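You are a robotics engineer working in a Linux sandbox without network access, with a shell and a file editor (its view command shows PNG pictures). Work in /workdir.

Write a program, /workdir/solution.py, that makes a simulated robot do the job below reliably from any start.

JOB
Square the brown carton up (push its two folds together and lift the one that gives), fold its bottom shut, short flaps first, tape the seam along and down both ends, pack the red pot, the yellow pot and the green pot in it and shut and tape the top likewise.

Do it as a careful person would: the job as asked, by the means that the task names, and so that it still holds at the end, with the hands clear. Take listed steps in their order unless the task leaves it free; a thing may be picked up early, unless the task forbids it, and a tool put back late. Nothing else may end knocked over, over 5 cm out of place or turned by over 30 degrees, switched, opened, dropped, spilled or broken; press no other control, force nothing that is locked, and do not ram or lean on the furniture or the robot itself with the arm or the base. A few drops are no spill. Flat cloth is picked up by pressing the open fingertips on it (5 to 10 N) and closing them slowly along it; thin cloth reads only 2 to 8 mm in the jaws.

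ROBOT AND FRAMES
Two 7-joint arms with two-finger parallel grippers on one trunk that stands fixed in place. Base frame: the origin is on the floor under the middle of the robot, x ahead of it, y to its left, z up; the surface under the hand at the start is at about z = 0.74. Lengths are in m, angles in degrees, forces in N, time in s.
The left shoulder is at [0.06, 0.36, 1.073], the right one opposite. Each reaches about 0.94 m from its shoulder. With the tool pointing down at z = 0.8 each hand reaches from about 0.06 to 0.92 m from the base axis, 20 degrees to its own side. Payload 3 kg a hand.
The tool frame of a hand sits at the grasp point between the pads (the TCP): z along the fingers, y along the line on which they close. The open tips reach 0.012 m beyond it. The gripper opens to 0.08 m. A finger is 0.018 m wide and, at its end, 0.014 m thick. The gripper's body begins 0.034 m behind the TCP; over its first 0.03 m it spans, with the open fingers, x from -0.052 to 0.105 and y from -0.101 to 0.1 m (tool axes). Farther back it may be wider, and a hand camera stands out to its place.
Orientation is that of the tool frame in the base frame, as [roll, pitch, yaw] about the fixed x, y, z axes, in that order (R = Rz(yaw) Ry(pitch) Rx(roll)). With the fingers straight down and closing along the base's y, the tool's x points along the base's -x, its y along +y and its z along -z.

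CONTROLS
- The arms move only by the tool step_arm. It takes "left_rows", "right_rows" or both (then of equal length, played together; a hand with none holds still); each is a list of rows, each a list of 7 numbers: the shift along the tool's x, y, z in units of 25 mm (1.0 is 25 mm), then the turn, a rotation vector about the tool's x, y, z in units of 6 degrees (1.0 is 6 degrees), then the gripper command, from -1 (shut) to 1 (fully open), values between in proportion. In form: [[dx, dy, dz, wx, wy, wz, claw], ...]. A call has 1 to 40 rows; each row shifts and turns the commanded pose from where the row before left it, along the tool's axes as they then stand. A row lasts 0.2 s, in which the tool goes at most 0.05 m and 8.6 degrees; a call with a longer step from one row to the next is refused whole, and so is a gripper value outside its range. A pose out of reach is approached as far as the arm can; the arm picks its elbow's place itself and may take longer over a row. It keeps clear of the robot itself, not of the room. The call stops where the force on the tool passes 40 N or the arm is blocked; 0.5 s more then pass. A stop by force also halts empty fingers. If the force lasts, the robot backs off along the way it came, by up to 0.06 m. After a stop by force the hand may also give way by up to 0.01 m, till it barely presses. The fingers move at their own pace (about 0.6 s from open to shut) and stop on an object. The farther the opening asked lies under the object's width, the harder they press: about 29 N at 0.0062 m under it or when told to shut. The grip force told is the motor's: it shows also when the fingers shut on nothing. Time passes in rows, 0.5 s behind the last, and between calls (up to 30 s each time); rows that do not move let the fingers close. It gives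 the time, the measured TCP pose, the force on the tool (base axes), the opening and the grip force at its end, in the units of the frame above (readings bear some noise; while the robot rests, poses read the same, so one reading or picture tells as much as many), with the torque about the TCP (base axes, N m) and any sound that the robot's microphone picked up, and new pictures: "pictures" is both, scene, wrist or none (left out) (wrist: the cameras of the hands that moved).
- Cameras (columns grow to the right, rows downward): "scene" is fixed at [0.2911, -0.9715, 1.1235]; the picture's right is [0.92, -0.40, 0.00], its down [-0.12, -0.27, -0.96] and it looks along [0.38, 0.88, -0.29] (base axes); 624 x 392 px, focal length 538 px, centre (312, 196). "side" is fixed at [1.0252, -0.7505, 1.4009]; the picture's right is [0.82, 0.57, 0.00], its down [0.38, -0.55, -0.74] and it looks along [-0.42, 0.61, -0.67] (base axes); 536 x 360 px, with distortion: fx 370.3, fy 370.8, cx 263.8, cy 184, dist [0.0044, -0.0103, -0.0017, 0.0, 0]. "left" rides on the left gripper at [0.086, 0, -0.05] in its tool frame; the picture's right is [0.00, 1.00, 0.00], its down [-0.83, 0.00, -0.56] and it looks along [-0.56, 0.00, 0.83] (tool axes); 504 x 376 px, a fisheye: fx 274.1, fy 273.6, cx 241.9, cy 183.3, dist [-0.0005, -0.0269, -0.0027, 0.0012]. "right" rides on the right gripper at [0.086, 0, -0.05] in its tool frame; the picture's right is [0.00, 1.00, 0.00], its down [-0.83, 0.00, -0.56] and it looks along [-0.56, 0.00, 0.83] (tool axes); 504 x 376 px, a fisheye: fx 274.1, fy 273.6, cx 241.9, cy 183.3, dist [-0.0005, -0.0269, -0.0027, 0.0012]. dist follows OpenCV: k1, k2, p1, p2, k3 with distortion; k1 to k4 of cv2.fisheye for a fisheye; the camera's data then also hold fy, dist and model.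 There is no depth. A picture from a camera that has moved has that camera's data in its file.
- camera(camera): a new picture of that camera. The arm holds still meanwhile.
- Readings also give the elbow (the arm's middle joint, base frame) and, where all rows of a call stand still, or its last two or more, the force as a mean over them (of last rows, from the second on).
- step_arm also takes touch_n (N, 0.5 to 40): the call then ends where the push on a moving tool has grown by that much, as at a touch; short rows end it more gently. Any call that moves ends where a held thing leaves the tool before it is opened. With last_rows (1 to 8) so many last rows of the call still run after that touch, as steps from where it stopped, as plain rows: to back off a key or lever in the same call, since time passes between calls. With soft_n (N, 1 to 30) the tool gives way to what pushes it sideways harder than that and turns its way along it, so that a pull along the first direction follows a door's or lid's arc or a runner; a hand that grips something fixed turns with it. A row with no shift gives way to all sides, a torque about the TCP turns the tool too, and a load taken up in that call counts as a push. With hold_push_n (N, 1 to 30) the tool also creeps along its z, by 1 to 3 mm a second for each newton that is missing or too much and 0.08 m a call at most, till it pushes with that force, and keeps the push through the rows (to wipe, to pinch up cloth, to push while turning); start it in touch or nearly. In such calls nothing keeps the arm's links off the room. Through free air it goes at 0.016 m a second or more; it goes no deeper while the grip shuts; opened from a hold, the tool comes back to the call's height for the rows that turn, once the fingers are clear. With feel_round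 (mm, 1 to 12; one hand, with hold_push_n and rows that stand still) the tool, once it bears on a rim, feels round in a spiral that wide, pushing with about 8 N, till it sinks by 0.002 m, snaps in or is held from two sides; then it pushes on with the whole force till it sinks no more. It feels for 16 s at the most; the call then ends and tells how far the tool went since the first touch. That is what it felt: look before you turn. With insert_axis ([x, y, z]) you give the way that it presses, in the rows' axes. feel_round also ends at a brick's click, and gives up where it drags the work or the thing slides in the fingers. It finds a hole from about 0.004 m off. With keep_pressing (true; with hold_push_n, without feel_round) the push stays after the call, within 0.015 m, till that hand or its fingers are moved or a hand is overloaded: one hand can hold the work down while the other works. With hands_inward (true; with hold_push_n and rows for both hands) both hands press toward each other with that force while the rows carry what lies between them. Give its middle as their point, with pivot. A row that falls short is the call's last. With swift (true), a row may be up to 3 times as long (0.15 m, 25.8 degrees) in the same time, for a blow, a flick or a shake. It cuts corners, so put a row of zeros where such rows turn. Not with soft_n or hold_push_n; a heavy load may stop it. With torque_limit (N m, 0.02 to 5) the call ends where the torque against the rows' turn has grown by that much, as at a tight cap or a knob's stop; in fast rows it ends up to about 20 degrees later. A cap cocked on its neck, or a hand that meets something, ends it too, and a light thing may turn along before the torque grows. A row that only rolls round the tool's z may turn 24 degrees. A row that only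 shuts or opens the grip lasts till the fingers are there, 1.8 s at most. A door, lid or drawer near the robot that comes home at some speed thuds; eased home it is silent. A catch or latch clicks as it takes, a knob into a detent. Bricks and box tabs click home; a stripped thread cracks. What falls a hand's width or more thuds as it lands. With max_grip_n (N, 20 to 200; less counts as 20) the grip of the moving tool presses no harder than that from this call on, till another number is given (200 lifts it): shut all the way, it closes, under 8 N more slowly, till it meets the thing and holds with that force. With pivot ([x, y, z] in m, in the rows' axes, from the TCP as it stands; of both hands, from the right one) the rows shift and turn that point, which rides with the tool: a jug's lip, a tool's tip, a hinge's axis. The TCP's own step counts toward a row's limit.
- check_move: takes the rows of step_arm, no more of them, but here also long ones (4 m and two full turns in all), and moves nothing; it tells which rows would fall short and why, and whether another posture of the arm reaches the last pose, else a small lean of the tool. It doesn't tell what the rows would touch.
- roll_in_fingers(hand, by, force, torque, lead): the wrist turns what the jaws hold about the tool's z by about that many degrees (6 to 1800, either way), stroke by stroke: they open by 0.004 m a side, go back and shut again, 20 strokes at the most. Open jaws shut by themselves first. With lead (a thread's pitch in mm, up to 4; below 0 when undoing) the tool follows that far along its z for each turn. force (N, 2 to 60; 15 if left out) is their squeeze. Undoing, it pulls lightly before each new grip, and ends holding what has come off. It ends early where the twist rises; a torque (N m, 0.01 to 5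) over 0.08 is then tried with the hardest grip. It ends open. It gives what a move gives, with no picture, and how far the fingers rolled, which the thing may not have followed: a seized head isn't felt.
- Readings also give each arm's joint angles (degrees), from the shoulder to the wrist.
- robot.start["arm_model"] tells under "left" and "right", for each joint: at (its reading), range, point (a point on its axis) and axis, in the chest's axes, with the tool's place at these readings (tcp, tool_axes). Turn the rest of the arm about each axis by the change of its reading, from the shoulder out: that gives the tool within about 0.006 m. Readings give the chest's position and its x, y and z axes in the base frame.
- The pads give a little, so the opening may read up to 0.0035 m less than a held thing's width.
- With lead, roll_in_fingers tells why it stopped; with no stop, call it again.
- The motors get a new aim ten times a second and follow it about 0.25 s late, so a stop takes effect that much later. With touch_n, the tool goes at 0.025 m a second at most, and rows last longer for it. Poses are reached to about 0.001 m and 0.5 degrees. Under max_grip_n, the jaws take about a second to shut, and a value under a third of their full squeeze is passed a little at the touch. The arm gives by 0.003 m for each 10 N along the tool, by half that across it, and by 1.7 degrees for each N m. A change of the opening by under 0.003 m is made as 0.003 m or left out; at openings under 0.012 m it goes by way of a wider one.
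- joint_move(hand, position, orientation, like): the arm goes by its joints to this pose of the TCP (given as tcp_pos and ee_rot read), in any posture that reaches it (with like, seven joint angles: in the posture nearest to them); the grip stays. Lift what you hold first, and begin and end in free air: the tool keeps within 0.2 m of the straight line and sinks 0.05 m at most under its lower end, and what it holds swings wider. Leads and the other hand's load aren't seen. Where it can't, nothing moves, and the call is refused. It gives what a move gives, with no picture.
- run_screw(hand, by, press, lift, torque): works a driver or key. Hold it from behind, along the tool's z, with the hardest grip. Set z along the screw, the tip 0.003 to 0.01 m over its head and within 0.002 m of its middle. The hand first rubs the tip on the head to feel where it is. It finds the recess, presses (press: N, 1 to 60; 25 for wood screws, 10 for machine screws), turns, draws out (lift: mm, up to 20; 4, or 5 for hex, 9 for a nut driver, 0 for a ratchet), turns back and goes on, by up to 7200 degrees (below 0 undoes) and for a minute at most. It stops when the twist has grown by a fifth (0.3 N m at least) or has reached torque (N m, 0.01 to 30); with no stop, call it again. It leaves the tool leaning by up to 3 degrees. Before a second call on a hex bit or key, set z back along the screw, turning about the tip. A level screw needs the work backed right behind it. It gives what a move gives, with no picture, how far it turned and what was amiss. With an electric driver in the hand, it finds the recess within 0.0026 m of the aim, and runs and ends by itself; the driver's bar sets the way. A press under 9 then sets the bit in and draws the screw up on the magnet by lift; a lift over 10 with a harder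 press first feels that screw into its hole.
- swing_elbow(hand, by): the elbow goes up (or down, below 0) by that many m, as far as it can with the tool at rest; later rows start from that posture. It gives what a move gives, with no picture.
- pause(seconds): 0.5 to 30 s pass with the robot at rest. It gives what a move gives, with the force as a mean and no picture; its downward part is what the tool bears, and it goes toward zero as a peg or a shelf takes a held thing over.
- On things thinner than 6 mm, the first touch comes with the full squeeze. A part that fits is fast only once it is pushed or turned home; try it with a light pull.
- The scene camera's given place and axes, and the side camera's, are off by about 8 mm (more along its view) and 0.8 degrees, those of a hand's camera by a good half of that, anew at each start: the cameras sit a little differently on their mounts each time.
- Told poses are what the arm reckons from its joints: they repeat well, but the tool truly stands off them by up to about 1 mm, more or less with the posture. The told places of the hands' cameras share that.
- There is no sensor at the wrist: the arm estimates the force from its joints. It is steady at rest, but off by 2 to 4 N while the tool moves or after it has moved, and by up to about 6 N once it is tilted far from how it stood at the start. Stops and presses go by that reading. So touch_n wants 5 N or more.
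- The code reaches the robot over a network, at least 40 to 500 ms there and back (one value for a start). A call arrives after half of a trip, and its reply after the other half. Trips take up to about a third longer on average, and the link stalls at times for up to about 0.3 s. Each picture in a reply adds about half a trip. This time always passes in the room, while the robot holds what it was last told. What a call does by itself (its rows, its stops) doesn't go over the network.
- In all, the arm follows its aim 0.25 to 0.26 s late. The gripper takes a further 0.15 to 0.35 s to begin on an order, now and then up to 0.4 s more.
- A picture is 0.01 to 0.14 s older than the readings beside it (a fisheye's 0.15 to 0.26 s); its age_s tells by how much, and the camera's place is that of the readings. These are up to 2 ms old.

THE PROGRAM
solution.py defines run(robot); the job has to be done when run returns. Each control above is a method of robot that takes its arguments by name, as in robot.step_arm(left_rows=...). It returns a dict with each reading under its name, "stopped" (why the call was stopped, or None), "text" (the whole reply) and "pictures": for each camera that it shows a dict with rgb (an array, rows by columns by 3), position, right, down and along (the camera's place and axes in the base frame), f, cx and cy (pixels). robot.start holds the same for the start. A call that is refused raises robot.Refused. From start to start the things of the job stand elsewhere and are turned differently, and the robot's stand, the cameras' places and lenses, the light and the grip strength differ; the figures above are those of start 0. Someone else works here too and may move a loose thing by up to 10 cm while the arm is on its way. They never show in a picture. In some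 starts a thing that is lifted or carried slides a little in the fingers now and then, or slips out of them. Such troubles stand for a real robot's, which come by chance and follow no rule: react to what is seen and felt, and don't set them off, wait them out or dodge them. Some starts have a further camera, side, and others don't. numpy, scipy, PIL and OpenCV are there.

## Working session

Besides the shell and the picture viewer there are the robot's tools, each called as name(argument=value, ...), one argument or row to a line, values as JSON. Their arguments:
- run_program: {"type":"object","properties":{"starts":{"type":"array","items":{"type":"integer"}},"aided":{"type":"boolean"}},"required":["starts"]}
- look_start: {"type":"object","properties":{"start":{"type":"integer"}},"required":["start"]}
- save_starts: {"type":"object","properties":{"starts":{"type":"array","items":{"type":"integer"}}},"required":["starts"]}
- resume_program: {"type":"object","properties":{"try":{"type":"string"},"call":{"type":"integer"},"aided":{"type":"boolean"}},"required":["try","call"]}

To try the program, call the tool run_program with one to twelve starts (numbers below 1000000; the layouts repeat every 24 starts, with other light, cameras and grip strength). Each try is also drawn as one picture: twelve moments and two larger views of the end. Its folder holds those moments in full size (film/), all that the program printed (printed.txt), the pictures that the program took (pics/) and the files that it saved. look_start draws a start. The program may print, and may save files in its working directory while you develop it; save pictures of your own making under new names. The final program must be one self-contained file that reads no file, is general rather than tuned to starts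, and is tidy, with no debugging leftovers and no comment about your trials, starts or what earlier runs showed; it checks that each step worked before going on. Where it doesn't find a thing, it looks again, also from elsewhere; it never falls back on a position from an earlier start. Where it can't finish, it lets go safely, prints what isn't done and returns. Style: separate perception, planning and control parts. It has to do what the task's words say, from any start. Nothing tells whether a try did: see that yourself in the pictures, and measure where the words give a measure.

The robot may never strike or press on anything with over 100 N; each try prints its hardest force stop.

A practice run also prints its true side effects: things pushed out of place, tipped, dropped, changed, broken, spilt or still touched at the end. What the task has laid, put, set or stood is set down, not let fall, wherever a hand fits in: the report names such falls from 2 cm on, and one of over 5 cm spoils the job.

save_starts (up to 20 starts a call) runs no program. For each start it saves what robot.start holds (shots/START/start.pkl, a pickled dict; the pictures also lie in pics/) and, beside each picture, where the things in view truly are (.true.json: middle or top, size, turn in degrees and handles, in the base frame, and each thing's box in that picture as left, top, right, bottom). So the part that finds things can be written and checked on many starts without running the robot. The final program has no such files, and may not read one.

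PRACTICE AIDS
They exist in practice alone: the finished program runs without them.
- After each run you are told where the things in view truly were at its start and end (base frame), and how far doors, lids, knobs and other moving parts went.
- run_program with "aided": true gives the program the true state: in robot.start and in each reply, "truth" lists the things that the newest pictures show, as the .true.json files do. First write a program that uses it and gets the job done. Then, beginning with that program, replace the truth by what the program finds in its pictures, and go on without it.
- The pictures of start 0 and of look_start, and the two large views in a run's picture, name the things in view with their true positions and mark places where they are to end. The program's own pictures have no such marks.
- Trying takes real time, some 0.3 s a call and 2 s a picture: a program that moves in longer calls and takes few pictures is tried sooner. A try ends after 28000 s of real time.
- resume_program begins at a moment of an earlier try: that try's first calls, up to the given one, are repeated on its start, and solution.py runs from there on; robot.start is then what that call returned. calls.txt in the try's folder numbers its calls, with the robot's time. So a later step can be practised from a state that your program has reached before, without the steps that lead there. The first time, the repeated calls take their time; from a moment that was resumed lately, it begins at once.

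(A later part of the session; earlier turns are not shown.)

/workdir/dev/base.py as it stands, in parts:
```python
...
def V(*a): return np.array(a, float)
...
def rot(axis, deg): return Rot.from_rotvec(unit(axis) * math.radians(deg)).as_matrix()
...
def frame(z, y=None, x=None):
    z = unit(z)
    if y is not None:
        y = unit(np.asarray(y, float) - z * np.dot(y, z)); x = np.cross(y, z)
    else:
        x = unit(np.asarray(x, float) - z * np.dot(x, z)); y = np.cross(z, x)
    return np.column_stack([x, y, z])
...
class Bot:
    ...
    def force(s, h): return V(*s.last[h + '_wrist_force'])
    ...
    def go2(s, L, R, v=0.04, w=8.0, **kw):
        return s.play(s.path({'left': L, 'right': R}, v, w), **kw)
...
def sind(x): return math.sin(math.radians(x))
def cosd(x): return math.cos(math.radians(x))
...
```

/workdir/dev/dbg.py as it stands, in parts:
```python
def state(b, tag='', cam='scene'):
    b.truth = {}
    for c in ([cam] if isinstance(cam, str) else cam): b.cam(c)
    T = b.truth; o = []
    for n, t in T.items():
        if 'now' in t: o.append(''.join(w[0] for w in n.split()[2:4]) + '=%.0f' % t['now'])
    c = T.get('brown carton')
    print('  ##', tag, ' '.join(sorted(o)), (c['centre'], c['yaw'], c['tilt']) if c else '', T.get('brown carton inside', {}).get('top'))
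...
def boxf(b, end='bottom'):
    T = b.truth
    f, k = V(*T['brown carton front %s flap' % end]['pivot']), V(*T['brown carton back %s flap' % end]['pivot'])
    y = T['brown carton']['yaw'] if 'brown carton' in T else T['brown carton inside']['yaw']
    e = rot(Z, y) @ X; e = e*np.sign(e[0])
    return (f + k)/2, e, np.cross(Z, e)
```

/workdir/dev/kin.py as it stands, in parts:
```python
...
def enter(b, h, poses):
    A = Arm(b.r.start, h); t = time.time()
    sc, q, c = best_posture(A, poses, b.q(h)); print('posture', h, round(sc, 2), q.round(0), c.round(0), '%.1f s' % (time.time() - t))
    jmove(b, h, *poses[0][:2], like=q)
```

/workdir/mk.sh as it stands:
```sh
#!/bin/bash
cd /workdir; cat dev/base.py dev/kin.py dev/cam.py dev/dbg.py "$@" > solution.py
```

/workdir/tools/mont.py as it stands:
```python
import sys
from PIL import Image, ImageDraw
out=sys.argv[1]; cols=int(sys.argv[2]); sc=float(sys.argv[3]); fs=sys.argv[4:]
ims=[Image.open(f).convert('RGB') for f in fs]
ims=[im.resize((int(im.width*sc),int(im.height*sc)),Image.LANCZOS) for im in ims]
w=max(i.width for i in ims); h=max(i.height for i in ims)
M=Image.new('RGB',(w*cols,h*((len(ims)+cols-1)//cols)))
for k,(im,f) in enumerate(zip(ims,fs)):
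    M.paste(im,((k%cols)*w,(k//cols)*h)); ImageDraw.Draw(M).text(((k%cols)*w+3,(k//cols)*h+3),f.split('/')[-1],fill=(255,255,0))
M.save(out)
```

```bash
cd /workdir; cat dev/base.py dev/kin.py dev/cam.py dev/dbg.py
```

```text
import numpy as np, math, json, time
from scipy.spatial.transform import Rotation as Rot
import cv2

def V(*a): return np.array(a, float)
def unit(v):
    v = np.asarray(v, float); return v / np.linalg.norm(v)
def rot(axis, deg): return Rot.from_rotvec(unit(axis) * math.radians(deg)).as_matrix()
X, Y, Z = np.eye(3)
def frame(z, y=None, x=None):
    z = unit(z)
    if y is not None:
        y = unit(np.asarray(y, float) - z * np.dot(y, z)); x = np.cross(y, z)
    else:
        x = unit(np.asarray(x, float) - z * np.dot(x, z)); y = np.cross(z, x)
    return np.column_stack([x, y, z])
DOWN = frame(-Z, y=Y)
np.set_printoptions(precision=4, suppress=True, linewidth=200)

class Bot:
    def __init__(s, robot):
        s.r = robot; s.last = robot.start; s.truth = {}
        s.note(robot.start)
        s.grip = {h: min(1, max(-1, s.last[h + '_opening'] / 0.04 - 1)) if s.last[h+'_finger_force'] < 5 else -1 for h in ('left', 'right')}
        s.cmd = {h: (s.pos(h), s.R(h)) for h in ('left', 'right')}; s.mem = {}
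        import glob
        if s.last['clock'] > 0:
            key = s.key()
            for f in sorted(glob.glob('/workdir/runs/*/cmd.jsonl'), reverse=True):
                num = lambda t: np.array([float(x) for x in t.replace('[', ' ').replace(']', ' ').replace(',', ' ').split()])
                hit = [l for l in open(f) if (np.abs(num(l.split('|')[0]) - num(key)) < [1.2] + [0.001]*6).all()]
                if hit:
                    d = json.loads(hit[-1].split('|')[1]); s.grip = d['grip']; s.mem = d['mem']
                    s.cmd = {h: (np.array(v[0]), np.array(v[1])) for h, v in d['cmd'].items()}; break
            else: print('no cmd record', key)
    def key(s): return '%.1f %s %s' % (s.last['clock'], s.last['left_tcp_pos'], s.last['right_tcp_pos'])
    def save(s):
        with open('cmd.jsonl', 'a') as f:
            f.write(s.key() + '|' + json.dumps({'grip': s.grip, 'mem': s.mem, 'cmd': {h: (v[0].tolist(), v[1].tolist()) for h, v in s.cmd.items()}}, default=lambda o: o.tolist()) + '\n')
    def cp(s, h): return s.cmd[h][0].copy()
    def cR(s, h): return s.cmd[h][1].copy()
    def note(s, rep):
        s.last = {**s.last, **rep}
        for t in rep.get('truth') or []: s.truth[t['name']] = t
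        return rep
    def pos(s, h): return V(*s.last[h + '_tcp_pos'])
    def R(s, h): return Rot.from_euler('xyz', s.last[h + '_ee_rot'], degrees=True).as_matrix()
    def force(s, h): return V(*s.last[h + '_wrist_force'])
    def q(s, h): return V(*s.last[h + '_joint angles'])
    def rows(s, h, poses):
        p, R = s.cmd[h]; out = []
        for p1, R1, g in poses:
            d = R.T @ (p1 - p) / 0.025
            w = Rot.from_matrix(R.T @ R1).as_rotvec(degrees=True) / 6
            out.append([*map(float, d), *map(float, w), float(g)])
            p, R = p1, R1
        return out
    def path(s, ways, v=0.04, w=8.0):
        """ways: {hand: [(p,R,opening or None),...]} equal length"""
        cur = {h: s.cmd[h] for h in ways}; out = {h: [] for h in ways}
        for i in range(len(next(iter(ways.values())))):
            n = 1; seg = {}
            for h in ways:
                wp = ways[h][i]
                p1 = cur[h][0] if wp[0] is None else np.asarray(wp[0], float)
                R1 = cur[h][1] if wp[1] is None else wp[1]
                if len(wp) > 2 and wp[2] is not None: s.grip[h] = wp[2] / 0.04 - 1
                rv = Rot.from_matrix(cur[h][1].T @ R1).as_rotvec()
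                n = max(n, math.ceil(np.linalg.norm(p1 - cur[h][0]) / v - 1e-6), math.ceil(math.degrees(np.linalg.norm(rv)) / w - 1e-6))
                seg[h] = (p1, R1, rv)
            for h in ways:
                p1, R1, rv = seg[h]
                for k in range(1, n + 1):
                    out[h].append((cur[h][0] + (p1 - cur[h][0]) * k / n, cur[h][1] @ Rot.from_rotvec(rv * k / n).as_matrix(), s.grip[h]))
                cur[h] = (p1, R1)
        return out
    def play(s, poses, hold=0, **kw):
        for h in poses: poses[h] = poses[h] + [poses[h][-1]] * hold
        n = len(next(iter(poses.values()))); pics = kw.pop('pictures', None)
        for i in range(0, n, 40):
            a = {h + '_rows': s.rows(h, poses[h][i:i + 40]) for h in poses}
            if pics and i + 40 >= n: a['pictures'] = pics
            rep = s.note(s.r.step_arm(**a, **kw))
            short = [k + ': ' + str(v) for k, v in rep.items() if 'out of reach' in k]
            for h in poses:
                s.cmd[h] = (s.pos(h), s.R(h)) if rep['stopped'] or short else poses[h][i:i + 40][-1][:2]
            s.save()
            if short: print('   SHORT:', short); break
            if rep['stopped']:
                print('   STOP:', rep['stopped'][:95], [(h, s.pos(h), s.q(h)) for h in poses]); break
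        for h in ([] if getattr(s, 'quiet', 0) else poses):
            e = s.pos(h) - poses[h][-1][0]
            ea = np.linalg.norm(Rot.from_matrix(s.R(h).T @ poses[h][-1][1]).as_rotvec(degrees=True))
            print(f't={s.last["clock"]:.1f} {h[0]} at {s.pos(h)} err {e*1000} {ea:.1f}deg F {s.force(h)} open {s.last[h+"_opening"]} q {s.q(h)}')
        return rep
    def go(s, h, *wps, v=0.04, w=8.0, **kw):
        return s.play(s.path({h: list(wps)}, v, w), **kw)
    def go2(s, L, R, v=0.04, w=8.0, **kw):
        return s.play(s.path({'left': L, 'right': R}, v, w), **kw)
    def cam(s, c):
        p = s.note(s.r.camera(camera=c))['pictures'][c]; s.save(); return p
    def wait(s, t): s.note(s.r.pause(seconds=t)); s.save()
    def lookat(s, h, target, eye, down):
        """put the hand camera at eye looking at target, picture-down about 'down'"""
        a = unit(np.asarray(target) - eye); d = unit(down - a * np.dot(down, a)); r = np.cross(d, a)
        Ct = np.column_stack([V(0, 1, 0), V(-0.8268, 0, -0.5624), V(-0.5624, 0, 0.8268)])
        R = np.column_stack([r, d, a]) @ Ct.T
        R = Rot.from_matrix(R).as_matrix()
        return eye - R @ V(0.086, 0, -0.05), R
def sind(x): return math.sin(math.radians(x))
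def cosd(x): return math.cos(math.radians(x))
def jmove(b, h, p, R, like=None):
    kw = {} if like is None else {'like': [float(x) for x in like]}
    b.note(b.r.joint_move(hand=h, position=[float(x) for x in p], orientation=[float(x) for x in Rot.from_matrix(R).as_euler('xyz', degrees=True)], **kw))
    b.cmd[h] = (np.array(p, float), R); b.save(); print('jmove', h, b.pos(h), b.q(h), b.last['stopped'])
def gun_pose(P, pull, up, a):
    t = math.radians(a); u = -up*math.cos(t) + pull*math.sin(t); n = -pull*math.cos(t) - up*math.sin(t)
    return P - 0.182*u + 0.034*n, frame(-np.cross(u, n), y=n)
class Arm:
    def __init__(s, start, h):
        m = start['arm_model'][h]
        C = np.array(start['chest axes'], float).T; c = V(*start['chest position'])
        s.at = np.array(m['at']); s.lo, s.hi = np.array(m['range'], float).T
        s.pt = np.array(m['point']) @ C.T + c
        s.ax = np.array([unit(a) for a in m['axis']]) @ C.T
        s.tcp = C @ V(*m['tcp']) + c
        s.Rt = Rot.from_matrix(C @ np.array(m['tool_axes']).T).as_matrix()
        s.K = [np.array([[0, -a[2], a[1]], [a[2], 0, -a[0]], [-a[1], a[0], 0]]) for a in s.ax]
        s.K2 = [k @ k for k in s.K]
    def chain(s, q):
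        R = np.eye(3); t = np.zeros(3); pts = np.empty((7, 3)); axs = np.empty((7, 3))
        for i, a in enumerate(np.radians(q - s.at)):
            pts[i] = R @ s.pt[i] + t; axs[i] = R @ s.ax[i]
            R = R @ (np.eye(3) + math.sin(a) * s.K[i] + (1 - math.cos(a)) * s.K2[i])
            t = pts[i] - R @ s.pt[i]
        return R @ s.tcp + t, R @ s.Rt, pts, axs
    def fk(s, q): return s.chain(q)[:2]
    def ik(s, p, R, q0, iters=60, centre=0.0):
        q = np.array(q0, float); mid = (s.lo + s.hi) / 2; half = (s.hi - s.lo) / 2
        for it in range(iters):
            pp, RR, pts, axs = s.chain(q)
            e = np.r_[p - pp, 0.3 * Rot.from_matrix(R @ RR.T).as_rotvec()]
            J = np.vstack([np.cross(axs, pp - pts).T, 0.3 * axs.T])
            Ji = J.T @ np.linalg.inv(J @ J.T + 1e-4 * np.eye(6))
            dq = Ji @ e
            if centre and it < iters - 8:
                dq += (np.eye(7) - Ji @ J) @ (-centre * ((q - mid) / half) ** 5)
            elif np.linalg.norm(e) < 1e-4: break
            q = np.clip(q + np.degrees(dq * min(1, 0.3 / (np.abs(dq).max() + 1e-9))), s.lo, s.hi)
        pp, RR = s.fk(q)
        return q, np.linalg.norm(np.r_[p - pp, 0.3 * Rot.from_matrix(R @ RR.T).as_rotvec()])
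    def margin(s, q): return np.minimum(q - s.lo, s.hi - q).min()

def postures(A, p, R, q0):
    out = []
    for seed in [q0] + [V(q0[0], 20, 0, 110, a, 60, c) for a in (-90, 0, 90) for c in (-130, 40)]:
        q, e = A.ik(p, R, seed, centre=0.0 if seed is q0 else 0.3)
        if e > 1e-3 or any(np.abs(q - o).max() < 15 for o in out): continue
        out.append(q)
        for sg in (1, -1):
            c = q; d = None
            for _ in range(25):
                pp, RR, pts, axs = A.chain(c)
                n = np.linalg.svd(np.vstack([np.cross(axs, pp - pts).T, axs.T]))[2][-1]
                d = n*sg if d is None else n*np.sign(n @ d)
                c, e = A.ik(p, R, c + 12*d, iters=8)
                if e > 1e-3 or A.margin(c) < 2: break
                out.append(c)
    return out
def post_gap(A, q, edge, wall):
    pts = A.chain(q)[2][[1, 2, 3, 4, 6]]
    P = np.vstack([np.linspace(a, c, 6) for a, c in zip(pts[:-1], pts[1:])])
    return np.hypot(np.maximum(edge - 0.06 - P[:, 0], 0), np.maximum(wall - 0.02 - P[:, 1], 0)).min() - 0.075
def best_posture(A, poses, q0, edge=0.43, wall=0.45):
    best = None
    for q in postures(A, *poses[0][:2], q0):
        c = q; sc = 1; prev = poses[0]
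        for ps in poses:
            rv = Rot.from_matrix(prev[1].T @ ps[1]).as_rotvec()
            n = max(1, int(max(np.linalg.norm(ps[0] - prev[0])/0.06, np.linalg.norm(rv)/0.3)))
            for k in range(1, n + 1):
                c, e = A.ik(prev[0] + (ps[0] - prev[0])*k/n, prev[1] @ Rot.from_rotvec(rv*k/n).as_matrix(), c, iters=10)
                sc = min(sc, A.margin(c)/25, post_gap(A, c, edge, wall)/0.08, (c[5] - 5)/15, 1 - e/0.002)
            prev = ps
        sc -= 0.002*np.linalg.norm(q - q0)
        if best is None or sc > best[0]: best = (sc, q, c)
    return best
def enter(b, h, poses):
    A = Arm(b.r.start, h); t = time.time()
    sc, q, c = best_posture(A, poses, b.q(h)); print('posture', h, round(sc, 2), q.round(0), c.round(0), '%.1f s' % (time.time() - t))
    jmove(b, h, *poses[0][:2], like=q)
class Cam:
    def __init__(s, d):
        s.rgb = d.get('rgb'); s.p = np.array(d['position'], float)
        s.R = np.array([d['right'], d['down'], d['along']], float)
        s.f = V(d['f'], d.get('fy', d['f'])); s.c = V(d['cx'], d['cy'])
        s.fish = d.get('model') == 'fisheye'
        s.k = np.array(d['dist'], float) if d.get('dist') is not None else np.zeros(5)
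    def project(s, P):
        q = (np.asarray(P, float) - s.p) @ s.R.T
        if s.fish:
            r = np.hypot(q[..., 0], q[..., 1]) + 1e-12; t = np.arctan2(r, q[..., 2]); t2 = t * t
            k = s.k; td = t * (1 + t2 * (k[0] + t2 * (k[1] + t2 * (k[2] + t2 * k[3]))))
            xy = q[..., :2] * (td / r)[..., None]
        else:
            xy = q[..., :2] / q[..., 2:]; r2 = (xy ** 2).sum(-1); k = s.k; x, y = xy[..., 0], xy[..., 1]
            rad = 1 + r2 * (k[0] + r2 * (k[1] + r2 * k[4]))
            xy = np.stack([x * rad + 2 * k[2] * x * y + k[3] * (r2 + 2 * x * x), y * rad + k[2] * (r2 + 2 * y * y) + 2 * k[3] * x * y], -1)
        return xy * s.f + s.c
    def ray(s, uv):
        xy = (np.asarray(uv, float) - s.c) / s.f
        if s.fish:
            td = np.hypot(xy[..., 0], xy[..., 1]) + 1e-12; t = td.copy(); k = s.k
            for _ in range(12):
                t2 = t * t; t = td / (1 + t2 * (k[0] + t2 * (k[1] + t2 * (k[2] + t2 * k[3]))))
            d = np.concatenate([xy * (np.sin(t) / td)[..., None], np.cos(t)[..., None]], -1)
        else:
            d = np.concatenate([xy, np.ones(xy.shape[:-1] + (1,))], -1); d /= np.linalg.norm(d, axis=-1, keepdims=True)
        return d @ s.R
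    def on_plane(s, uv, p0, n=Z):
        d = s.ray(uv); return s.p + d * (np.dot(np.asarray(p0) - s.p, n) / (d @ n))[..., None]
    def ortho(s, o, ex, ey, nx, ny, res):
        g = np.asarray(o) + (np.arange(nx)[None, :, None] * np.asarray(ex) + np.arange(ny)[:, None, None] * np.asarray(ey)) * res
        uv = s.project(g).astype(np.float32)
        return cv2.remap(s.rgb, uv[..., 0], uv[..., 1], cv2.INTER_LINEAR)
def state(b, tag='', cam='scene'):
    b.truth = {}
    for c in ([cam] if isinstance(cam, str) else cam): b.cam(c)
    T = b.truth; o = []
    for n, t in T.items():
        if 'now' in t: o.append(''.join(w[0] for w in n.split()[2:4]) + '=%.0f' % t['now'])
    c = T.get('brown carton')
    print('  ##', tag, ' '.join(sorted(o)), (c['centre'], c['yaw'], c['tilt']) if c else '', T.get('brown carton inside', {}).get('top'))
def box(b):
    T = b.truth
    f, k = V(*T['brown carton front bottom flap']['pivot']), V(*T['brown carton back bottom flap']['pivot'])
    return (f + k)/2, V(*T['brown carton back bottom flap']['axis'])
def boxf(b, end='bottom'):
    T = b.truth
    f, k = V(*T['brown carton front %s flap' % end]['pivot']), V(*T['brown carton back %s flap' % end]['pivot'])
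    y = T['brown carton']['yaw'] if 'brown carton' in T else T['brown carton inside']['yaw']
    e = rot(Z, y) @ X; e = e*np.sign(e[0])
    return (f + k)/2, e, np.cross(Z, e)
```

```bash
cd /workdir; for f in e9 e13 e15 e16 e17 e18 e19 e20; do echo "#### $f"; cat dev/$f.py; done
```

```text
#### e9
def run(robot):
    b = Bot(robot); b.quiet = True
    c = b.truth['brown carton']; C = V(*c['centre']); C[2] = 0.74
    a = rot(Z, c['yaw']) @ X
    gp = V(*b.truth['green pot']['centre']); to = V(0.5, 0.3, 0.76)
    b.go('left', (gp + 0.1*Z, DOWN), (gp + 0.005*Z, DOWN), hold=1); b.go('left', (None, None, 0), hold=4)
    b.go('left', (gp + 0.015*Z, DOWN), (to + 0.015*Z, DOWN), (to + 0.005*Z, DOWN), hold=1); b.go('left', (None, None, 0.08), hold=4); b.go('left', (to + 0.15*Z, DOWN))
    LF = C - 0.11*a + 0.003*Z; H = C + 0.11*a + 0.003*Z
    def left(t, sq, up=0):
        R = frame(-Z*cosd(t) + a*sind(t), x=-a)
        return (LF + (sq - 0.002*sind(t)/sind(20))*a - 0.0015*Z + 0.018*sind(t)*Z + 0.009*R[:,0] - 0.012*R[:,2] + up*Z, R, 0.05)
    def side(th, sq, up=0):
        R = frame(-Z, x=a)
        P = H + 0.15*(a*cosd(th) + Z*max(0, sind(th) - 0.035))
        return (P + 0.009*a + 0.0105*Z - sq*a + up*Z, R, 0.05)
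    def vee(th, psi, sq, dn=0, up=0):
        R = frame(-Z*cosd(psi) - a*sind(psi), y=-a)
        top = H + 0.15*(a*cosd(th) + Z*sind(th)) + 0.003*Z
        depth = 0.08*sind(psi)
        out = 0.003*sind(th) - depth*min(math.tan(math.radians(psi)), math.tan(math.radians(90 - th)))
        tip = top - depth*Z + out*a
        return (tip + 0.04*R[:,1] - 0.012*R[:,2] - sq*a + (up - dn)*Z, R, 0.08)
    def rep(tag): state(b, '%s F %s %s' % (tag, b.force('left'), b.force('right')))
    b.go2([left(0, -0.012, 0.05), left(0, -0.012)], [side(2, -0.012, up=0.05), side(2, -0.012)], hold=1, v=0.03)
    W = [(2, 0.0), (2, 0.015), (6, 0.015), (12, 0.014), (20, 0.008), (30, 0.005), (45, 0.004), (55, 0.003)]
    b.go2([left(0, sq) for th, sq in W], [side(th, sq) for th, sq in W], v=0.005, hold=1); rep('55')
    b.go('right', side(45, 0), side(30, 0), side(15, 0), side(15, -0.02), side(15, -0.02, 0.05), v=0.012); rep('rest')
    b.go('right', vee(17, 15, -0.015, up=0.04), vee(17, 15, -0.015, up=0.004), hold=1); rep('vee')
    for W in [[(17, 0, 0.002, -0.004), (30, 0, 0.003, -0.002), (40, 5, 0.003, 0), (50, 12, 0.003, 0), (60, 20, 0.003, 0.001)], [(70, 20, 0.002, 0.003), (82, 20, 0.002, 0.006)]]:
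        b.go2([left(t, sq) for th, t, sq, dn in W], [vee(th, 15, sq, dn) for th, t, sq, dn in W], v=0.008, w=3, hold=1)
        rep(W[-1])
    b.go('left', left(20, -0.01, 0.002), left(20, -0.03, 0.02), v=0.005); rep('left off')
    b.go('left', left(0, -0.06, 0.06), left(0, -0.2, 0.2), v=0.03)
    for W in [[90, 100], [110, 120], [130, 140]]:
        b.go('right', *[vee(th, 15, 0.001, 0.005) for th in W], v=0.008, w=3, hold=1); rep(W[-1])
    b.go('right', *[vee(th, 15, 0, 0.002) for th in (130, 120, 110, 100, 90, 80, 70)], vee(60, 15, -0.02, up=0.04), v=0.008, hold=1); rep('released')
#### e13
PSI = -25
E_ = rot(Z, PSI) @ X; L_ = np.cross(Z, E_)
def stand(b, M):
    c = b.truth['brown carton']; a = rot(Z, c['yaw']) @ X; d = np.cross(Z, a)
    F = V(*b.truth['brown carton back bottom flap']['centre']) - 0.020*d
    R0 = frame(d, x=a)
    b.go('right', (F - 0.05*d + 0.12*Z + 0.05*a, frame(d - Z, x=a), 0.05), (F - 0.06*d, R0), (F, R0), hold=1)
    b.go('right', (None, None, 0), hold=4, max_grip_n=200)
    end = M - 0.017*E_ - 0.0745*L_; end[2] = 0.975
    goal = V(F[0] + 0.14, end[1], 0)
    W = []
    for p in range(0, 91, 10):
        q = F + (goal - F)*p/90; q[2] = 0.74 + 0.232*sind(p) + 0.15*cosd(p) + 0.025
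        W.append((q, frame(d*cosd(p) - Z*sind(p), x=a)))
    b.go('right', *W, (end + 0.02*Z, frame(-Z, x=-E_)), (end, None), hold=1, v=0.03, w=6)
    b.go('right', (None, None, 0.03), hold=3); b.go('right', (b.cp('right') + 0.06*Z, None))

def shorts(b, M, zh, rep):
    def push(s, d, h, g, lean=12):
        R = frame(-Z*cosd(lean) + s*L_*sind(lean), x=-s*L_)
        return (V(M[0], M[1], zh + h + 0.009*sind(lean)) + s*E_*(0.1115 - d + 0.014 + g/2) - 0.012*R[:,2], R, g)
    def both(W, **kw): b.go2([push(-1, *w) for w in W], [push(1, *w) for w in W], **kw)
    b.go('right', push(1, -0.018, 0.11, 0.0))
    both([(-0.018, 0.11, 0.0), (-0.018, 0.05, 0.0)], v=0.03)
    for W in [[(0.0, 0.05, 0.016), (0.01, 0.048, 0.03), (0.02, 0.044, 0.05), (0.03, 0.035, 0.065)], [(0.038, 0.02, 0.08), (0.038, 0.002, 0.08)], [(0.038, -0.012, 0.08)], [(0.038, -0.024, 0.08)]]:
        both(W, v=0.005, hold=2); rep(W[-1])
    both([(0.038, 0.03, 0.08), (0.02, 0.11, 0.05)], v=0.01, hold=1); rep('released', ['scene', 'side'])

def run(robot):
    b = Bot(robot)
    def rep(tag, c='scene'): state(b, '%s F %s %s' % (tag, b.force('left'), b.force('right')), c)
    rep('start', ['scene', 'side']); b.quiet = True
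    M = V(0.63, -0.13, 0)
    stand(b, M); rep('stands', ['scene', 'side']); print(box(b))
    shorts(b, M, 0.913, rep); print(b.q('left'), b.q('right'))
#### e15
def run(robot):
    b = Bot(robot); b.quiet = True
    def rep(tag, c='scene'): state(b, '%s F %s %s' % (tag, b.force('left'), b.force('right')), c)
    rep('start', ['scene', 'side'])
    M, E_, L_ = boxf(b); zh = 0.913
    def push(s, d, h, g, lean=12):
        R = frame(-Z*cosd(lean) + s*L_*sind(lean), x=-s*L_)
        return (V(M[0], M[1], zh + h + 0.009*sind(lean)) + s*E_*(0.1115 - d + 0.014 + g/2) - 0.012*R[:,2], R, g)
    def both(W, **kw): b.go2([push(-1, *w) for w in W], [push(1, *w) for w in W], **kw)
    both([(0.038, 0.1, 0.08), (0.038, 0.02, 0.08)], v=0.03)
    for W in [[(0.038, -0.022, 0.08)], [(0.038, -0.03, 0.08)], [(0.038, -0.037, 0.08)], [(0.032, -0.037, 0.068)], [(0.026, -0.037, 0.056)]]:
        both(W, v=0.005, hold=2); rep(W[-1])
    both([(0.032, -0.037, 0.068), (0.038, -0.03, 0.08), (0.038, 0.03, 0.08), (0.02, 0.11, 0.05)], v=0.01, hold=1); rep('released', ['scene', 'side'])
#### e16
def longs(b, M, E_, L_, rep):
    def push(s, ph, r=0.055, off=0.0, lean=35):
        R = frame(-Z*cosd(lean) - s*L_*sind(lean), x=s*L_)
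        n = s*L_*cosd(ph) + Z*sind(ph)
        c = M + s*0.077*L_ + r*(-s*L_*sind(ph) + Z*cosd(ph)) + (0.0015 + off)*n
        tip = c + 0.009*R[:,0]*np.clip(np.dot(R[:,0], n)*8, -1, 1)
        return (tip - 0.012*R[:,2] - s*0.01*E_, R, 0.05)
    def both(W, **kw): b.go2([push(1, *w) for w in W], [push(-1, *w) for w in W], **kw)
    b.go2([(push(1, 0, 0.11, 0.02)[0], None), push(1, 0, 0.11, 0.015)], [(push(-1, 0, 0.11, 0.02)[0], None), push(-1, 0, 0.11, 0.015)], v=0.03)
    both([(0, 0.055, 0.015)], v=0.02)
    for W in [[(0,), (15,), (30,)], [(45,), (60,)], [(75, 0.05), (90, 0.05)]]:
        both(W, v=0.008, hold=1)
    rep('shut')
    both([(75, 0.05), (60,), (45,), (30,), (15,), (15, 0.11, 0.02)], v=0.02, hold=1); rep('released', ['scene', 'side'])

def run(robot):
    b = Bot(robot)
    def rep(tag, c='scene'): state(b, '%s F %s %s' % (tag, b.force('left'), b.force('right')), c)
    rep('start', ['scene', 'side']); print(b.q('left'), b.q('right'))
    longs(b, *boxf(b), rep)
    M, E_, L_ = boxf(b)
    g = {'yaw': 10, 'handles': [[0.55, -0.589, 0.769]]}
    u = rot(Z, g['yaw']) @ X; n = np.cross(Z, u); G = V(*g['handles'][0]) + 0.052*u; Rg = frame(-Z, y=n)
    b.go('right', (b.cp('right') + V(0, -0.1, 0.05), None, 0.06), (G + 0.2*Z, Rg), (G + 0.05*Z, Rg))
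    RL = frame(-Z, y=L_)
    b.go('left', (M - 0.08*E_ + 0.12*Z + 0.06*L_, None, 0.07), (M - 0.08*E_ + 0.12*Z, RL), (M - 0.08*E_ + 0.06*Z, RL, 0.07), hold=1)
    for h in (0.035, 0.015, 0.011):
        b.go('left', (M - 0.08*E_ + h*Z, RL, 0.07), v=0.005, hold=2); rep(h)
    b.go('right', (G, Rg), hold=1); b.go('right', (None, None, 0), hold=4, max_grip_n=200)
    b.go('right', (G + 0.25*Z, Rg), v=0.03)
    P = M + 0.15*E_ - 0.045*Z
    p, R = gun_pose(P + 0.05*Z - 0.1*L_, -E_, Z, 0)
    b.go('right', (p, R), v=0.02, w=5)
    b.go('right', gun_pose(P, -E_, Z, 0), v=0.02, hold=1)
    rep('ready', ['scene', 'side', 'left'])
#### e17
def run(robot):
    b = Bot(robot); b.grip['right'] = -1; b.quiet = True
    import os; print(os.getcwd(), os.listdir('.'), os.path.exists('/workdir/runs'))
    def rep(tag, c='scene'):
        dr = Rot.from_matrix(b.cR('right').T @ b.R('right')).as_rotvec(degrees=True)
        state(b, '%s F %s %s T %s open %s err %s %s' % (tag, b.force('left'), b.force('right'), b.last['right_wrist_torque'], b.last['right_opening'], ((b.pos('right') - b.cp('right'))*1000).round(1), dr.round(1)), c)
    M = V(0.6285, -0.1295, 0.9185); E_ = rot(Z, -22.7) @ X; L_ = np.cross(Z, E_)
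    def gp(e, h, a): return gun_pose(M + e*E_ + h*Z, -E_, Z, a)
    W = 0.1135 + 0.012
    b.go('left', (M - 0.08*E_ + 0.003*Z, None), v=0.005)
    b.go('right', gp(W + 0.005, -0.055, 0), v=0.01, hold=1)
    b.go('right', gp(W - 0.011, -0.055, 0), v=0.003, hold=2); rep('wall')
    b.go('right', gp(W - 0.011, -0.002, 0), v=0.005, hold=1)
    rep('up')
    b.go('right', gp(W - 0.012, 0.008, 0), gp(W - 0.016, 0.016, 0), gp(0.098, 0.016, -5), v=0.003, hold=1)
    rep('over')
    b.go('right', gp(0.095, 0.006, -10), v=0.003, hold=1)
    rep('pressed')
    b.go('right', gp(0.07, 0.006, -10), v=0.005, hold=1)
    rep('top')
    b.go('right', gp(0.05, 0.006, -10), v=0.005, hold=1)
    rep('top2')
#### e18
def run(robot):
    b = Bot(robot); b.grip['right'] = -1; b.quiet = True
    def rep(tag, c='scene'):
        dr = Rot.from_matrix(b.cR('right').T @ b.R('right')).as_rotvec(degrees=True)
        snd = b.last.pop('heard', '')
        state(b, '%s F %s %s open %s err %s %s %s' % (tag, b.force('left'), b.force('right'), b.last['right_opening'], ((b.pos('right') - b.cp('right'))*1000).round(1), dr.round(1), snd), c)
    M = V(0.6285, -0.1295, 0.9185); E_ = rot(Z, -22.7) @ X; L_ = np.cross(Z, E_)
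    def gp(e, h, a): return gun_pose(M + e*E_ + h*Z, -E_, Z, a)
    W = 0.1135 + 0.012
    b.go('left', (b.cp('left') + 0.04*Z, None), (b.cp('left') + 0.08*Z + 0.15*L_, None), v=0.03)
    RL = frame(-Z*cosd(35) - L_*sind(35), x=L_)
    hold = M + 0.058*L_ + 0.02*E_ + 0.009*sind(35)*Z - 0.012*RL[:,2]
    enter(b, 'left', [(hold + 0.1*Z + 0.08*L_, RL), (hold, RL)])
    b.go('right', gp(0.0, 0.006, -10), gp(-0.05, 0.006, -10), gp(-0.103, 0.006, -15), v=0.015, hold=1)
    b.go('left', (hold + 0.015*Z, RL, 0.08), v=0.03)
    b.go('left', (hold - 0.01*Z, RL), v=0.005, hold=1)
    rep('left on')
    b.go('right', gp(-0.104, 0.015, -20), gp(-0.12, 0.015, -60), v=0.005, w=6)
    b.go('right', gp(-0.131, 0.008, -60), gp(-W - 0.006, -0.012, -60), v=0.005, hold=1)
    rep('corner')
    b.go('right', gp(-W + 0.005, -0.014, -60), v=0.004, hold=1)
    rep('pressed')
    b.go('right', gp(-W + 0.005, -0.058, -60), v=0.006, hold=1)
    rep('down'); print(b.q('left'), b.q('right'))
    for a in (-45, -35, -25, -15):
        b.go('right', gp(-W + 0.005 - max(0, 0.023*cosd(a) + 0.014*sind(a) - 0.012), -0.058, a), v=0.004, w=3, hold=1); rep(a)
    b.go('right', gp(-W - 0.04, -0.058, -20), v=0.006, hold=1); rep('away')
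#### e19
def run(robot):
    b = Bot(robot); b.grip['right'] = -1
    M = V(0.632, -0.128, 0.9185); E_ = rot(Z, -22) @ X; L_ = np.cross(Z, E_)
    b.go('left', (b.cp('left') + 0.1*Z + 0.1*L_, None))
    u = rot(Z, 10) @ X; n = np.cross(Z, u); G = V(0.55, -0.589, 0.769) + 0.052*u; Rg = frame(-Z, y=n)
    b.go('right', (b.cp('right') + 0.08*Z - 0.03*E_, None), (b.cp('right') + 0.08*Z - 0.25*L_ + 0.15*E_, None), (G + 0.2*Z, Rg), (G + 0.03*Z, Rg), v=0.03, w=6)
    b.go('right', (G, Rg), v=0.008, hold=1); b.go('right', (None, None, 0.06), hold=3); b.go('right', (G + 0.25*Z, Rg))
    state(b, 'gun back', 'right'); print(b.truth['red tape gun'])
    p, R = b.lookat('right', M - 0.11*E_ - 0.02*Z, M - 0.22*E_ + 0.1*Z, Z + E_)
    b.go('right', (p + 0.05*Z, R), (p, R), hold=1); b.cam('right')
    p, R = b.lookat('right', M + 0.11*E_ - 0.02*Z, M + 0.19*E_ + 0.13*Z - 0.03*L_, Z + L_ - E_)
    b.go('right', (b.cp('right') + 0.08*Z, None), (p + 0.05*Z, R), (p, R), hold=1); b.cam('right')
    b.go('right', (V(0.6, -0.4, 1.1), DOWN))
    state(b, 'end', ['scene', 'side']); print(list(b.truth))
#### e20
def flip(b, M, E_, L_, rep):
    RL = frame(-L_*cosd(40) - Z*sind(40), x=L_)
    def left(z, sq):
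        return (V(M[0], M[1], z) + (0.078 - sq)*L_ - 0.012*RL[:,2] + 0.009*RL[:,0], RL, 0.0)
    def right(z, sq, th):
        x = rot(L_, th) @ -Z; t = 20*cosd(th)
        R = frame(L_*cosd(t) + x*sind(t), x=x)
        return (V(M[0], M[1], z) - (0.078 - sq + 0.009*abs(sind(t)))*L_ - 0.012*R[:,2], R, 0.08)
    z0, z1, z2 = 0.841, 0.91, 0.8175; sq = 0.005
    Lw = [left(z0 + 0.12, -0.05), left(z0, -0.02), left(z0, sq), left(z1, sq)] + [left(z1, sq)]*12 + [left(z2, sq)]
    Rw = [right(z0 + 0.12, -0.05, 0), right(z0, -0.02, 0), right(z0, sq, 0), right(z1, sq, 0)] + [right(z1, sq, th) for th in range(15, 181, 15)] + [right(z2, sq, 180)]
    enter(b, 'left', Lw); enter(b, 'right', Rw)
    b.go2(Lw[1:2], Rw[1:2], v=0.03, hold=1)
    b.go2(Lw[2:3], Rw[2:3], v=0.005, hold=1); rep('squeezed')
    b.go2(Lw[3:10], Rw[3:10], v=0.015, w=6, hold=1); rep('half')
    b.go2(Lw[10:16], Rw[10:16], v=0.015, w=6, hold=1); rep('turned')
    b.go2(Lw[16:], Rw[16:], v=0.01, hold=1); rep('down')
    b.go2([left(z2, -0.02), left(z2 + 0.16, -0.05)], [right(z2, -0.02, 180), right(z2 + 0.16, -0.05, 180)], v=0.015); rep('free', ['scene', 'side'])

def run(robot):
    b = Bot(robot)
    def rep(tag, c='scene'): state(b, '%s F %s %s' % (tag, b.force('left'), b.force('right')), c)
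    rep('start', ['scene', 'side'])
    flip(b, *boxf(b), rep)
    for n, t in b.truth.items():
        if 'flap' in n: print(n, t['centre'], t['pivot'], t['now'])
```

```bash
cd /workdir; ls runs/036*; cat runs/036*/printed.txt; cat runs/036*/calls.txt | tail -25; ls runs/036*/pics runs/036*/film
```

```text
calls.txt
cmd.jsonl
film
film.png
pics
printed.txt
solution.py
  ## start F [-1.6  0.1 -0.1] [0.  0.5 0.4] bb=91 bt=0 bw=90 fb=91 ft=2 lt=0 lw=90 rb=98 rt=-0 rw=90 ([0.661, -0.051, 0.866], 158.0, 90) [0.633, -0.123, 0.911]
posture left 0.91 [  17.   40.    2.   82.   52.   72. -117.] [  20.   54.    5.   79.   56.   61. -124.] 0.4 s
jmove left [0.6865 0.0094 0.9614] [  15.    40.2    4.4   82.4   50.8   71.  -117. ] None
posture right 0.62 [  15.    8.  -20.  138.   94.   66. -143.] [  8.  32.  -7. 128. 107.  66.  22.] 0.6 s
jmove right [ 0.5804 -0.2554  0.9649] [  11.4    8.5  -16.6  137.8   93.6   66.3 -143.1] None
t=274.2 l at [ 0.6752 -0.018   0.8424] err [-0.6222  0.249   0.5809] 0.2deg F [-2.  -1.7  0.7] open 0.0 q [  16.3   51.4    7.    80.8   52.3   62.5 -122.9]
t=274.2 r at [ 0.5913 -0.2275  0.8448] err [-0.1113 -0.3267 -0.3042] 0.1deg F [0.3 0.4 1.7] open 0.08 q [  13.4   27.9  -15.   131.3  104.9   69.8 -155.9]
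t=276.2 l at [ 0.6697 -0.0357  0.8424] err [3.243  5.7286 0.5809] 0.3deg F [0.9 7.5 0.1] open 0.0 q [  17.5   51.4    7.7   80.9   52.5   60.7 -121.8]
t=276.2 r at [ 0.5996 -0.2085  0.845 ] err [-1.1764 -4.5063 -0.1042] 0.1deg F [-2.3 -7.5  0.1] open 0.08 q [  14.6   28.4  -13.7  129.9  106.9   67.9 -155.2]
  ## squeezed F [0.9 7.5 0.1] [-2.3 -7.5  0.1] bb=91 bt=0 bw=90 fb=91 ft=2 lt=0 lw=90 rb=98 rt=-0 rw=90 ([0.662, -0.05, 0.866], 158.0, 90) [0.633, -0.121, 0.911]
t=282.0 l at [ 0.6684 -0.0387  0.9117] err [1.943  2.7286 0.8809] 0.1deg F [1.6 6.1 0.6] open 0.0 q [  18.3   44.4    6.5   82.9   52.2   64.3 -117.9]
t=282.0 r at [ 0.6015 -0.2048  0.9093] err [-0.1584 -2.9894 -0.7   ] 0.5deg F [-0.3 -3.1  0.3] open 0.08 q [  6.2  26.9  -9.5 131.7 109.8  86.1 -68. ]
  ## half F [1.6 6.1 0.6] [-0.3 -3.1  0.3] bb=91 bt=-1 bw=90 fb=91 ft=1 lt=0 lw=90 rb=98 rt=-0 rw=90 ([0.64, -0.042, 0.891], 158.0, 100) [0.609, -0.119, 0.922]
t=286.9 l at [ 0.6694 -0.0379  0.9117] err [2.943  3.5286 0.8809] 0.1deg F [ 4.6  6.4 -1. ] open 0.0 q [  18.2   44.5    6.5   82.7   52.1   64.3 -117.9]
t=286.9 r at [ 0.6008 -0.2067  0.9148] err [ 0.0236 -2.7063  0.6958] 0.6deg F [-2.2 -5.   5.3] open 0.08 q [  5.9  17.8  -4.4 132.7 100.7  62.6  31.1]
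  ## turned F [ 4.6  6.4 -1. ] [-2.2 -5.   5.3] bb=91 bt=-0 bw=90 fb=91 ft=1 lt=0 lw=90 rb=97 rt=-0 rw=90 ([0.633, -0.035, 0.903], 146.0, 90) [0.608, -0.111, 0.942]
t=290.1 l at [ 0.6701 -0.0377  0.8221] err [3.643  3.7286 3.7809] 0.1deg F [1.6 5.1 4.9] open 0.0 q [  17.6   54.1    7.9   79.2   52.7   60.3 -122.8]
t=290.1 r at [ 0.6001 -0.2062  0.821 ] err [-0.6764 -2.2063 -0.6042] 0.4deg F [ 0.  -3.5  1.1] open 0.08 q [  6.3  31.7  -5.1 127.8 105.8  65.5  22.1]
  ## down F [1.6 5.1 4.9] [ 0.  -3.5  1.1] bb=90 bt=-0 bw=90 fb=91 ft=1 lt=1 lw=90 rb=97 rt=-0 rw=90 ([0.656, -0.049, 0.854], 58.0, 90) None
t=293.8 l at [0.6876 0.0098 0.9786] err [0.5396 0.2335 0.2809] 0.1deg F [-1.4  1.2  0.5] open 0.0 q [  13.9   39.1    5.7   81.8   49.4   71.9 -115.3]
t=293.8 r at [ 0.5804 -0.2546  0.9802] err [ 0.2269  0.3888 -1.4042] 0.2deg F [1.1 0.1 0.6] open 0.08 q [  3.7   6.   -8.4 138.2  92.2  64.5  38.7]
  ## free F [-1.4  1.2  0.5] [1.1 0.1 0.6] bb=90 bt=-0 bw=90 fb=91 ft=1 lt=1 lw=90 rb=97 rt=-0 rw=90 ([0.654, -0.049, 0.854], 59.0, 90) None
brown carton right bottom flap [0.65, -0.136, 0.928] [0.654, -0.139, 0.965] 96.8
brown carton back bottom flap [0.636, -0.174, 0.853] [0.617, -0.207, 0.854] 90.5
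brown carton right top flap [0.542, -0.069, 0.965] [0.575, -0.09, 0.965] -0.0
brown carton front top flap [0.578, -0.003, 0.854] [0.611, -0.023, 0.854] 0.8
brown carton front bottom flap [0.677, -0.108, 0.854] [0.697, -0.076, 0.854] 90.7
brown carton back top flap [0.498, -0.134, 0.854] [0.53, -0.154, 0.854] -0.5
brown carton left top flap [0.541, -0.071, 0.743] [0.574, -0.091, 0.742] 1.1
135 250.3 s step_arm
136 250.5 s camera
137 254.5 s step_arm
138 254.7 s camera
139 260.1 s step_arm
140 260.4 s camera
141 264.4 s step_arm
142 264.6 s camera
143 264.9 s camera
144 265.2 s camera
145 265.5 s camera
146 267.5 s joint_move
147 272.3 s joint_move
148 274.2 s step_arm
149 276.2 s step_arm
150 276.4 s camera
151 282.0 s step_arm
152 282.2 s camera
153 286.9 s step_arm
154 287.1 s camera
155 290.1 s step_arm
156 290.4 s camera
157 293.8 s step_arm
158 294.0 s camera
159 294.3 s camera
runs/036_start6/film:
00_232s.png
01_245s.png
02_260s.png
03_260s.png
04_265s.png
05_276s.png
06_282s.png
07_287s.png
08_290s.png
09_290s.png
10_294s.png
11_294s.png

runs/036_start6/pics:
187_side.json
187_side.png
188_scene.json
188_scene.png
189_side.json
189_side.png
194_scene.json
194_scene.png
196_scene.json
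196_scene.png
198_scene.json
198_scene.png
200_scene.json
200_scene.png
202_scene.json
202_scene.png
203_side.json
203_side.png
```

```bash
cd /workdir
python3 tools/mont.py v/a.png 2 1 runs/036_start6/pics/{194,196,198,200}_scene.png
```

```text
(no output)
```

View /workdir/v/a.png

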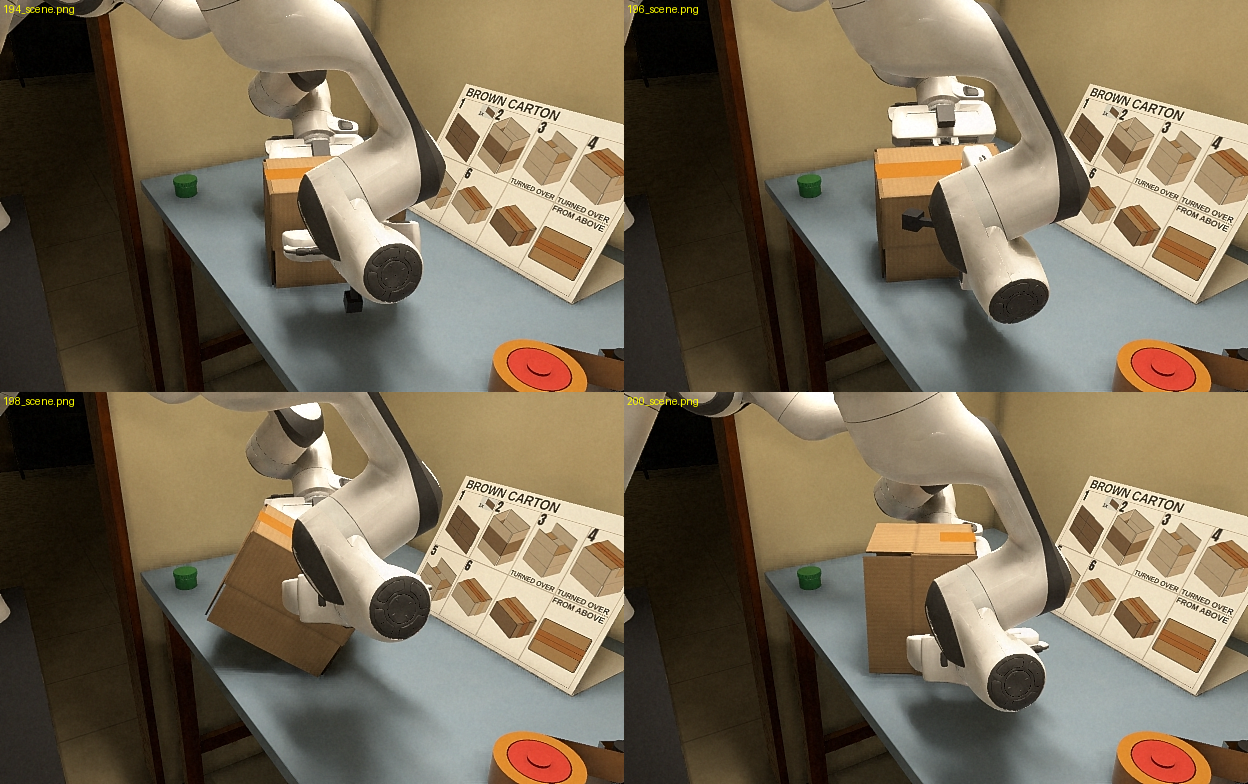

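```bash
cd /workdir; cat > dev/e21.py <<'E'
def flip(b, M, E_, L_, rep):
    RL = frame(-L_*cosd(40) - Z*sind(40), x=L_)
    def left(z, sq):
        return (V(M[0], M[1], z) + (0.078 - sq)*L_ - 0.012*RL[:,2] + 0.009*RL[:,0], RL, 0.0)
    def right(z, sq, th):
        x = rot(L_, th) @ -Z; t = 20*cosd(th)
        R = frame(L_*cosd(t) + x*sind(t), x=x)
        return (V(M[0], M[1], z) - (0.078 - sq + 0.009*abs(sind(t)))*L_ - 0.012*R[:,2], R, 0.08)
    z0, z1, z2 = 0.846, 0.915, 0.8125; sq = 0.011
    Lw = [left(z0 + 0.12, -0.05), left(z0, -0.02), left(z0, sq), left(z1, sq)] + [left(z1, sq)]*12 + [left(z2, sq)]
    Rw = [right(z0 + 0.12, -0.05, 0), right(z0, -0.02, 0), right(z0, sq, 0), right(z1, sq, 0)] + [right(z1, sq, th) for th in range(15, 181, 15)] + [right(z2, sq, 180)]
    enter(b, 'left', Lw); enter(b, 'right', Rw)
    b.go2(Lw[1:2], Rw[1:2], v=0.03, hold=1)
    b.go2(Lw[2:3], Rw[2:3], v=0.005, hold=1); rep('squeezed')
    b.go2(Lw[3:4], Rw[3:4], v=0.015, hold=1); rep('lifted')
    for i in range(4, 16, 3):
        b.go2(Lw[i:i+3], Rw[i:i+3], v=0.015, w=6, hold=1); rep(15*(i - 1))
    b.go2(Lw[16:], Rw[16:], v=0.01, hold=1); rep('down')
    b.go2([left(z2, -0.02), left(z2 + 0.16, -0.05)], [right(z2, -0.02, 180), right(z2 + 0.16, -0.05, 180)], v=0.015); rep('free', ['scene', 'side'])

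def run(robot):
    b = Bot(robot); b.quiet = True
    def rep(tag, c='scene'): state(b, '%s F %s %s' % (tag, b.force('left'), b.force('right')), c)
    rep('start', ['scene', 'side'])
    flip(b, *boxf(b), rep)
    for n, t in b.truth.items():
        if 'flap' in n: print(n, t['centre'], t['pivot'], t['now'])
E
./mk.sh dev/e21.py
```

```text
(no output)
```

resume_program(
  try="035",
  call=143,
  aided=true,
)

```text
refused: try: one of 025_start6, 026_start6, 027_start6, 028_start6, 029_start6, 030_start6, 031_start6, 032_start6, 033_start6, 034_start6, 035_start6, 036_start6
```

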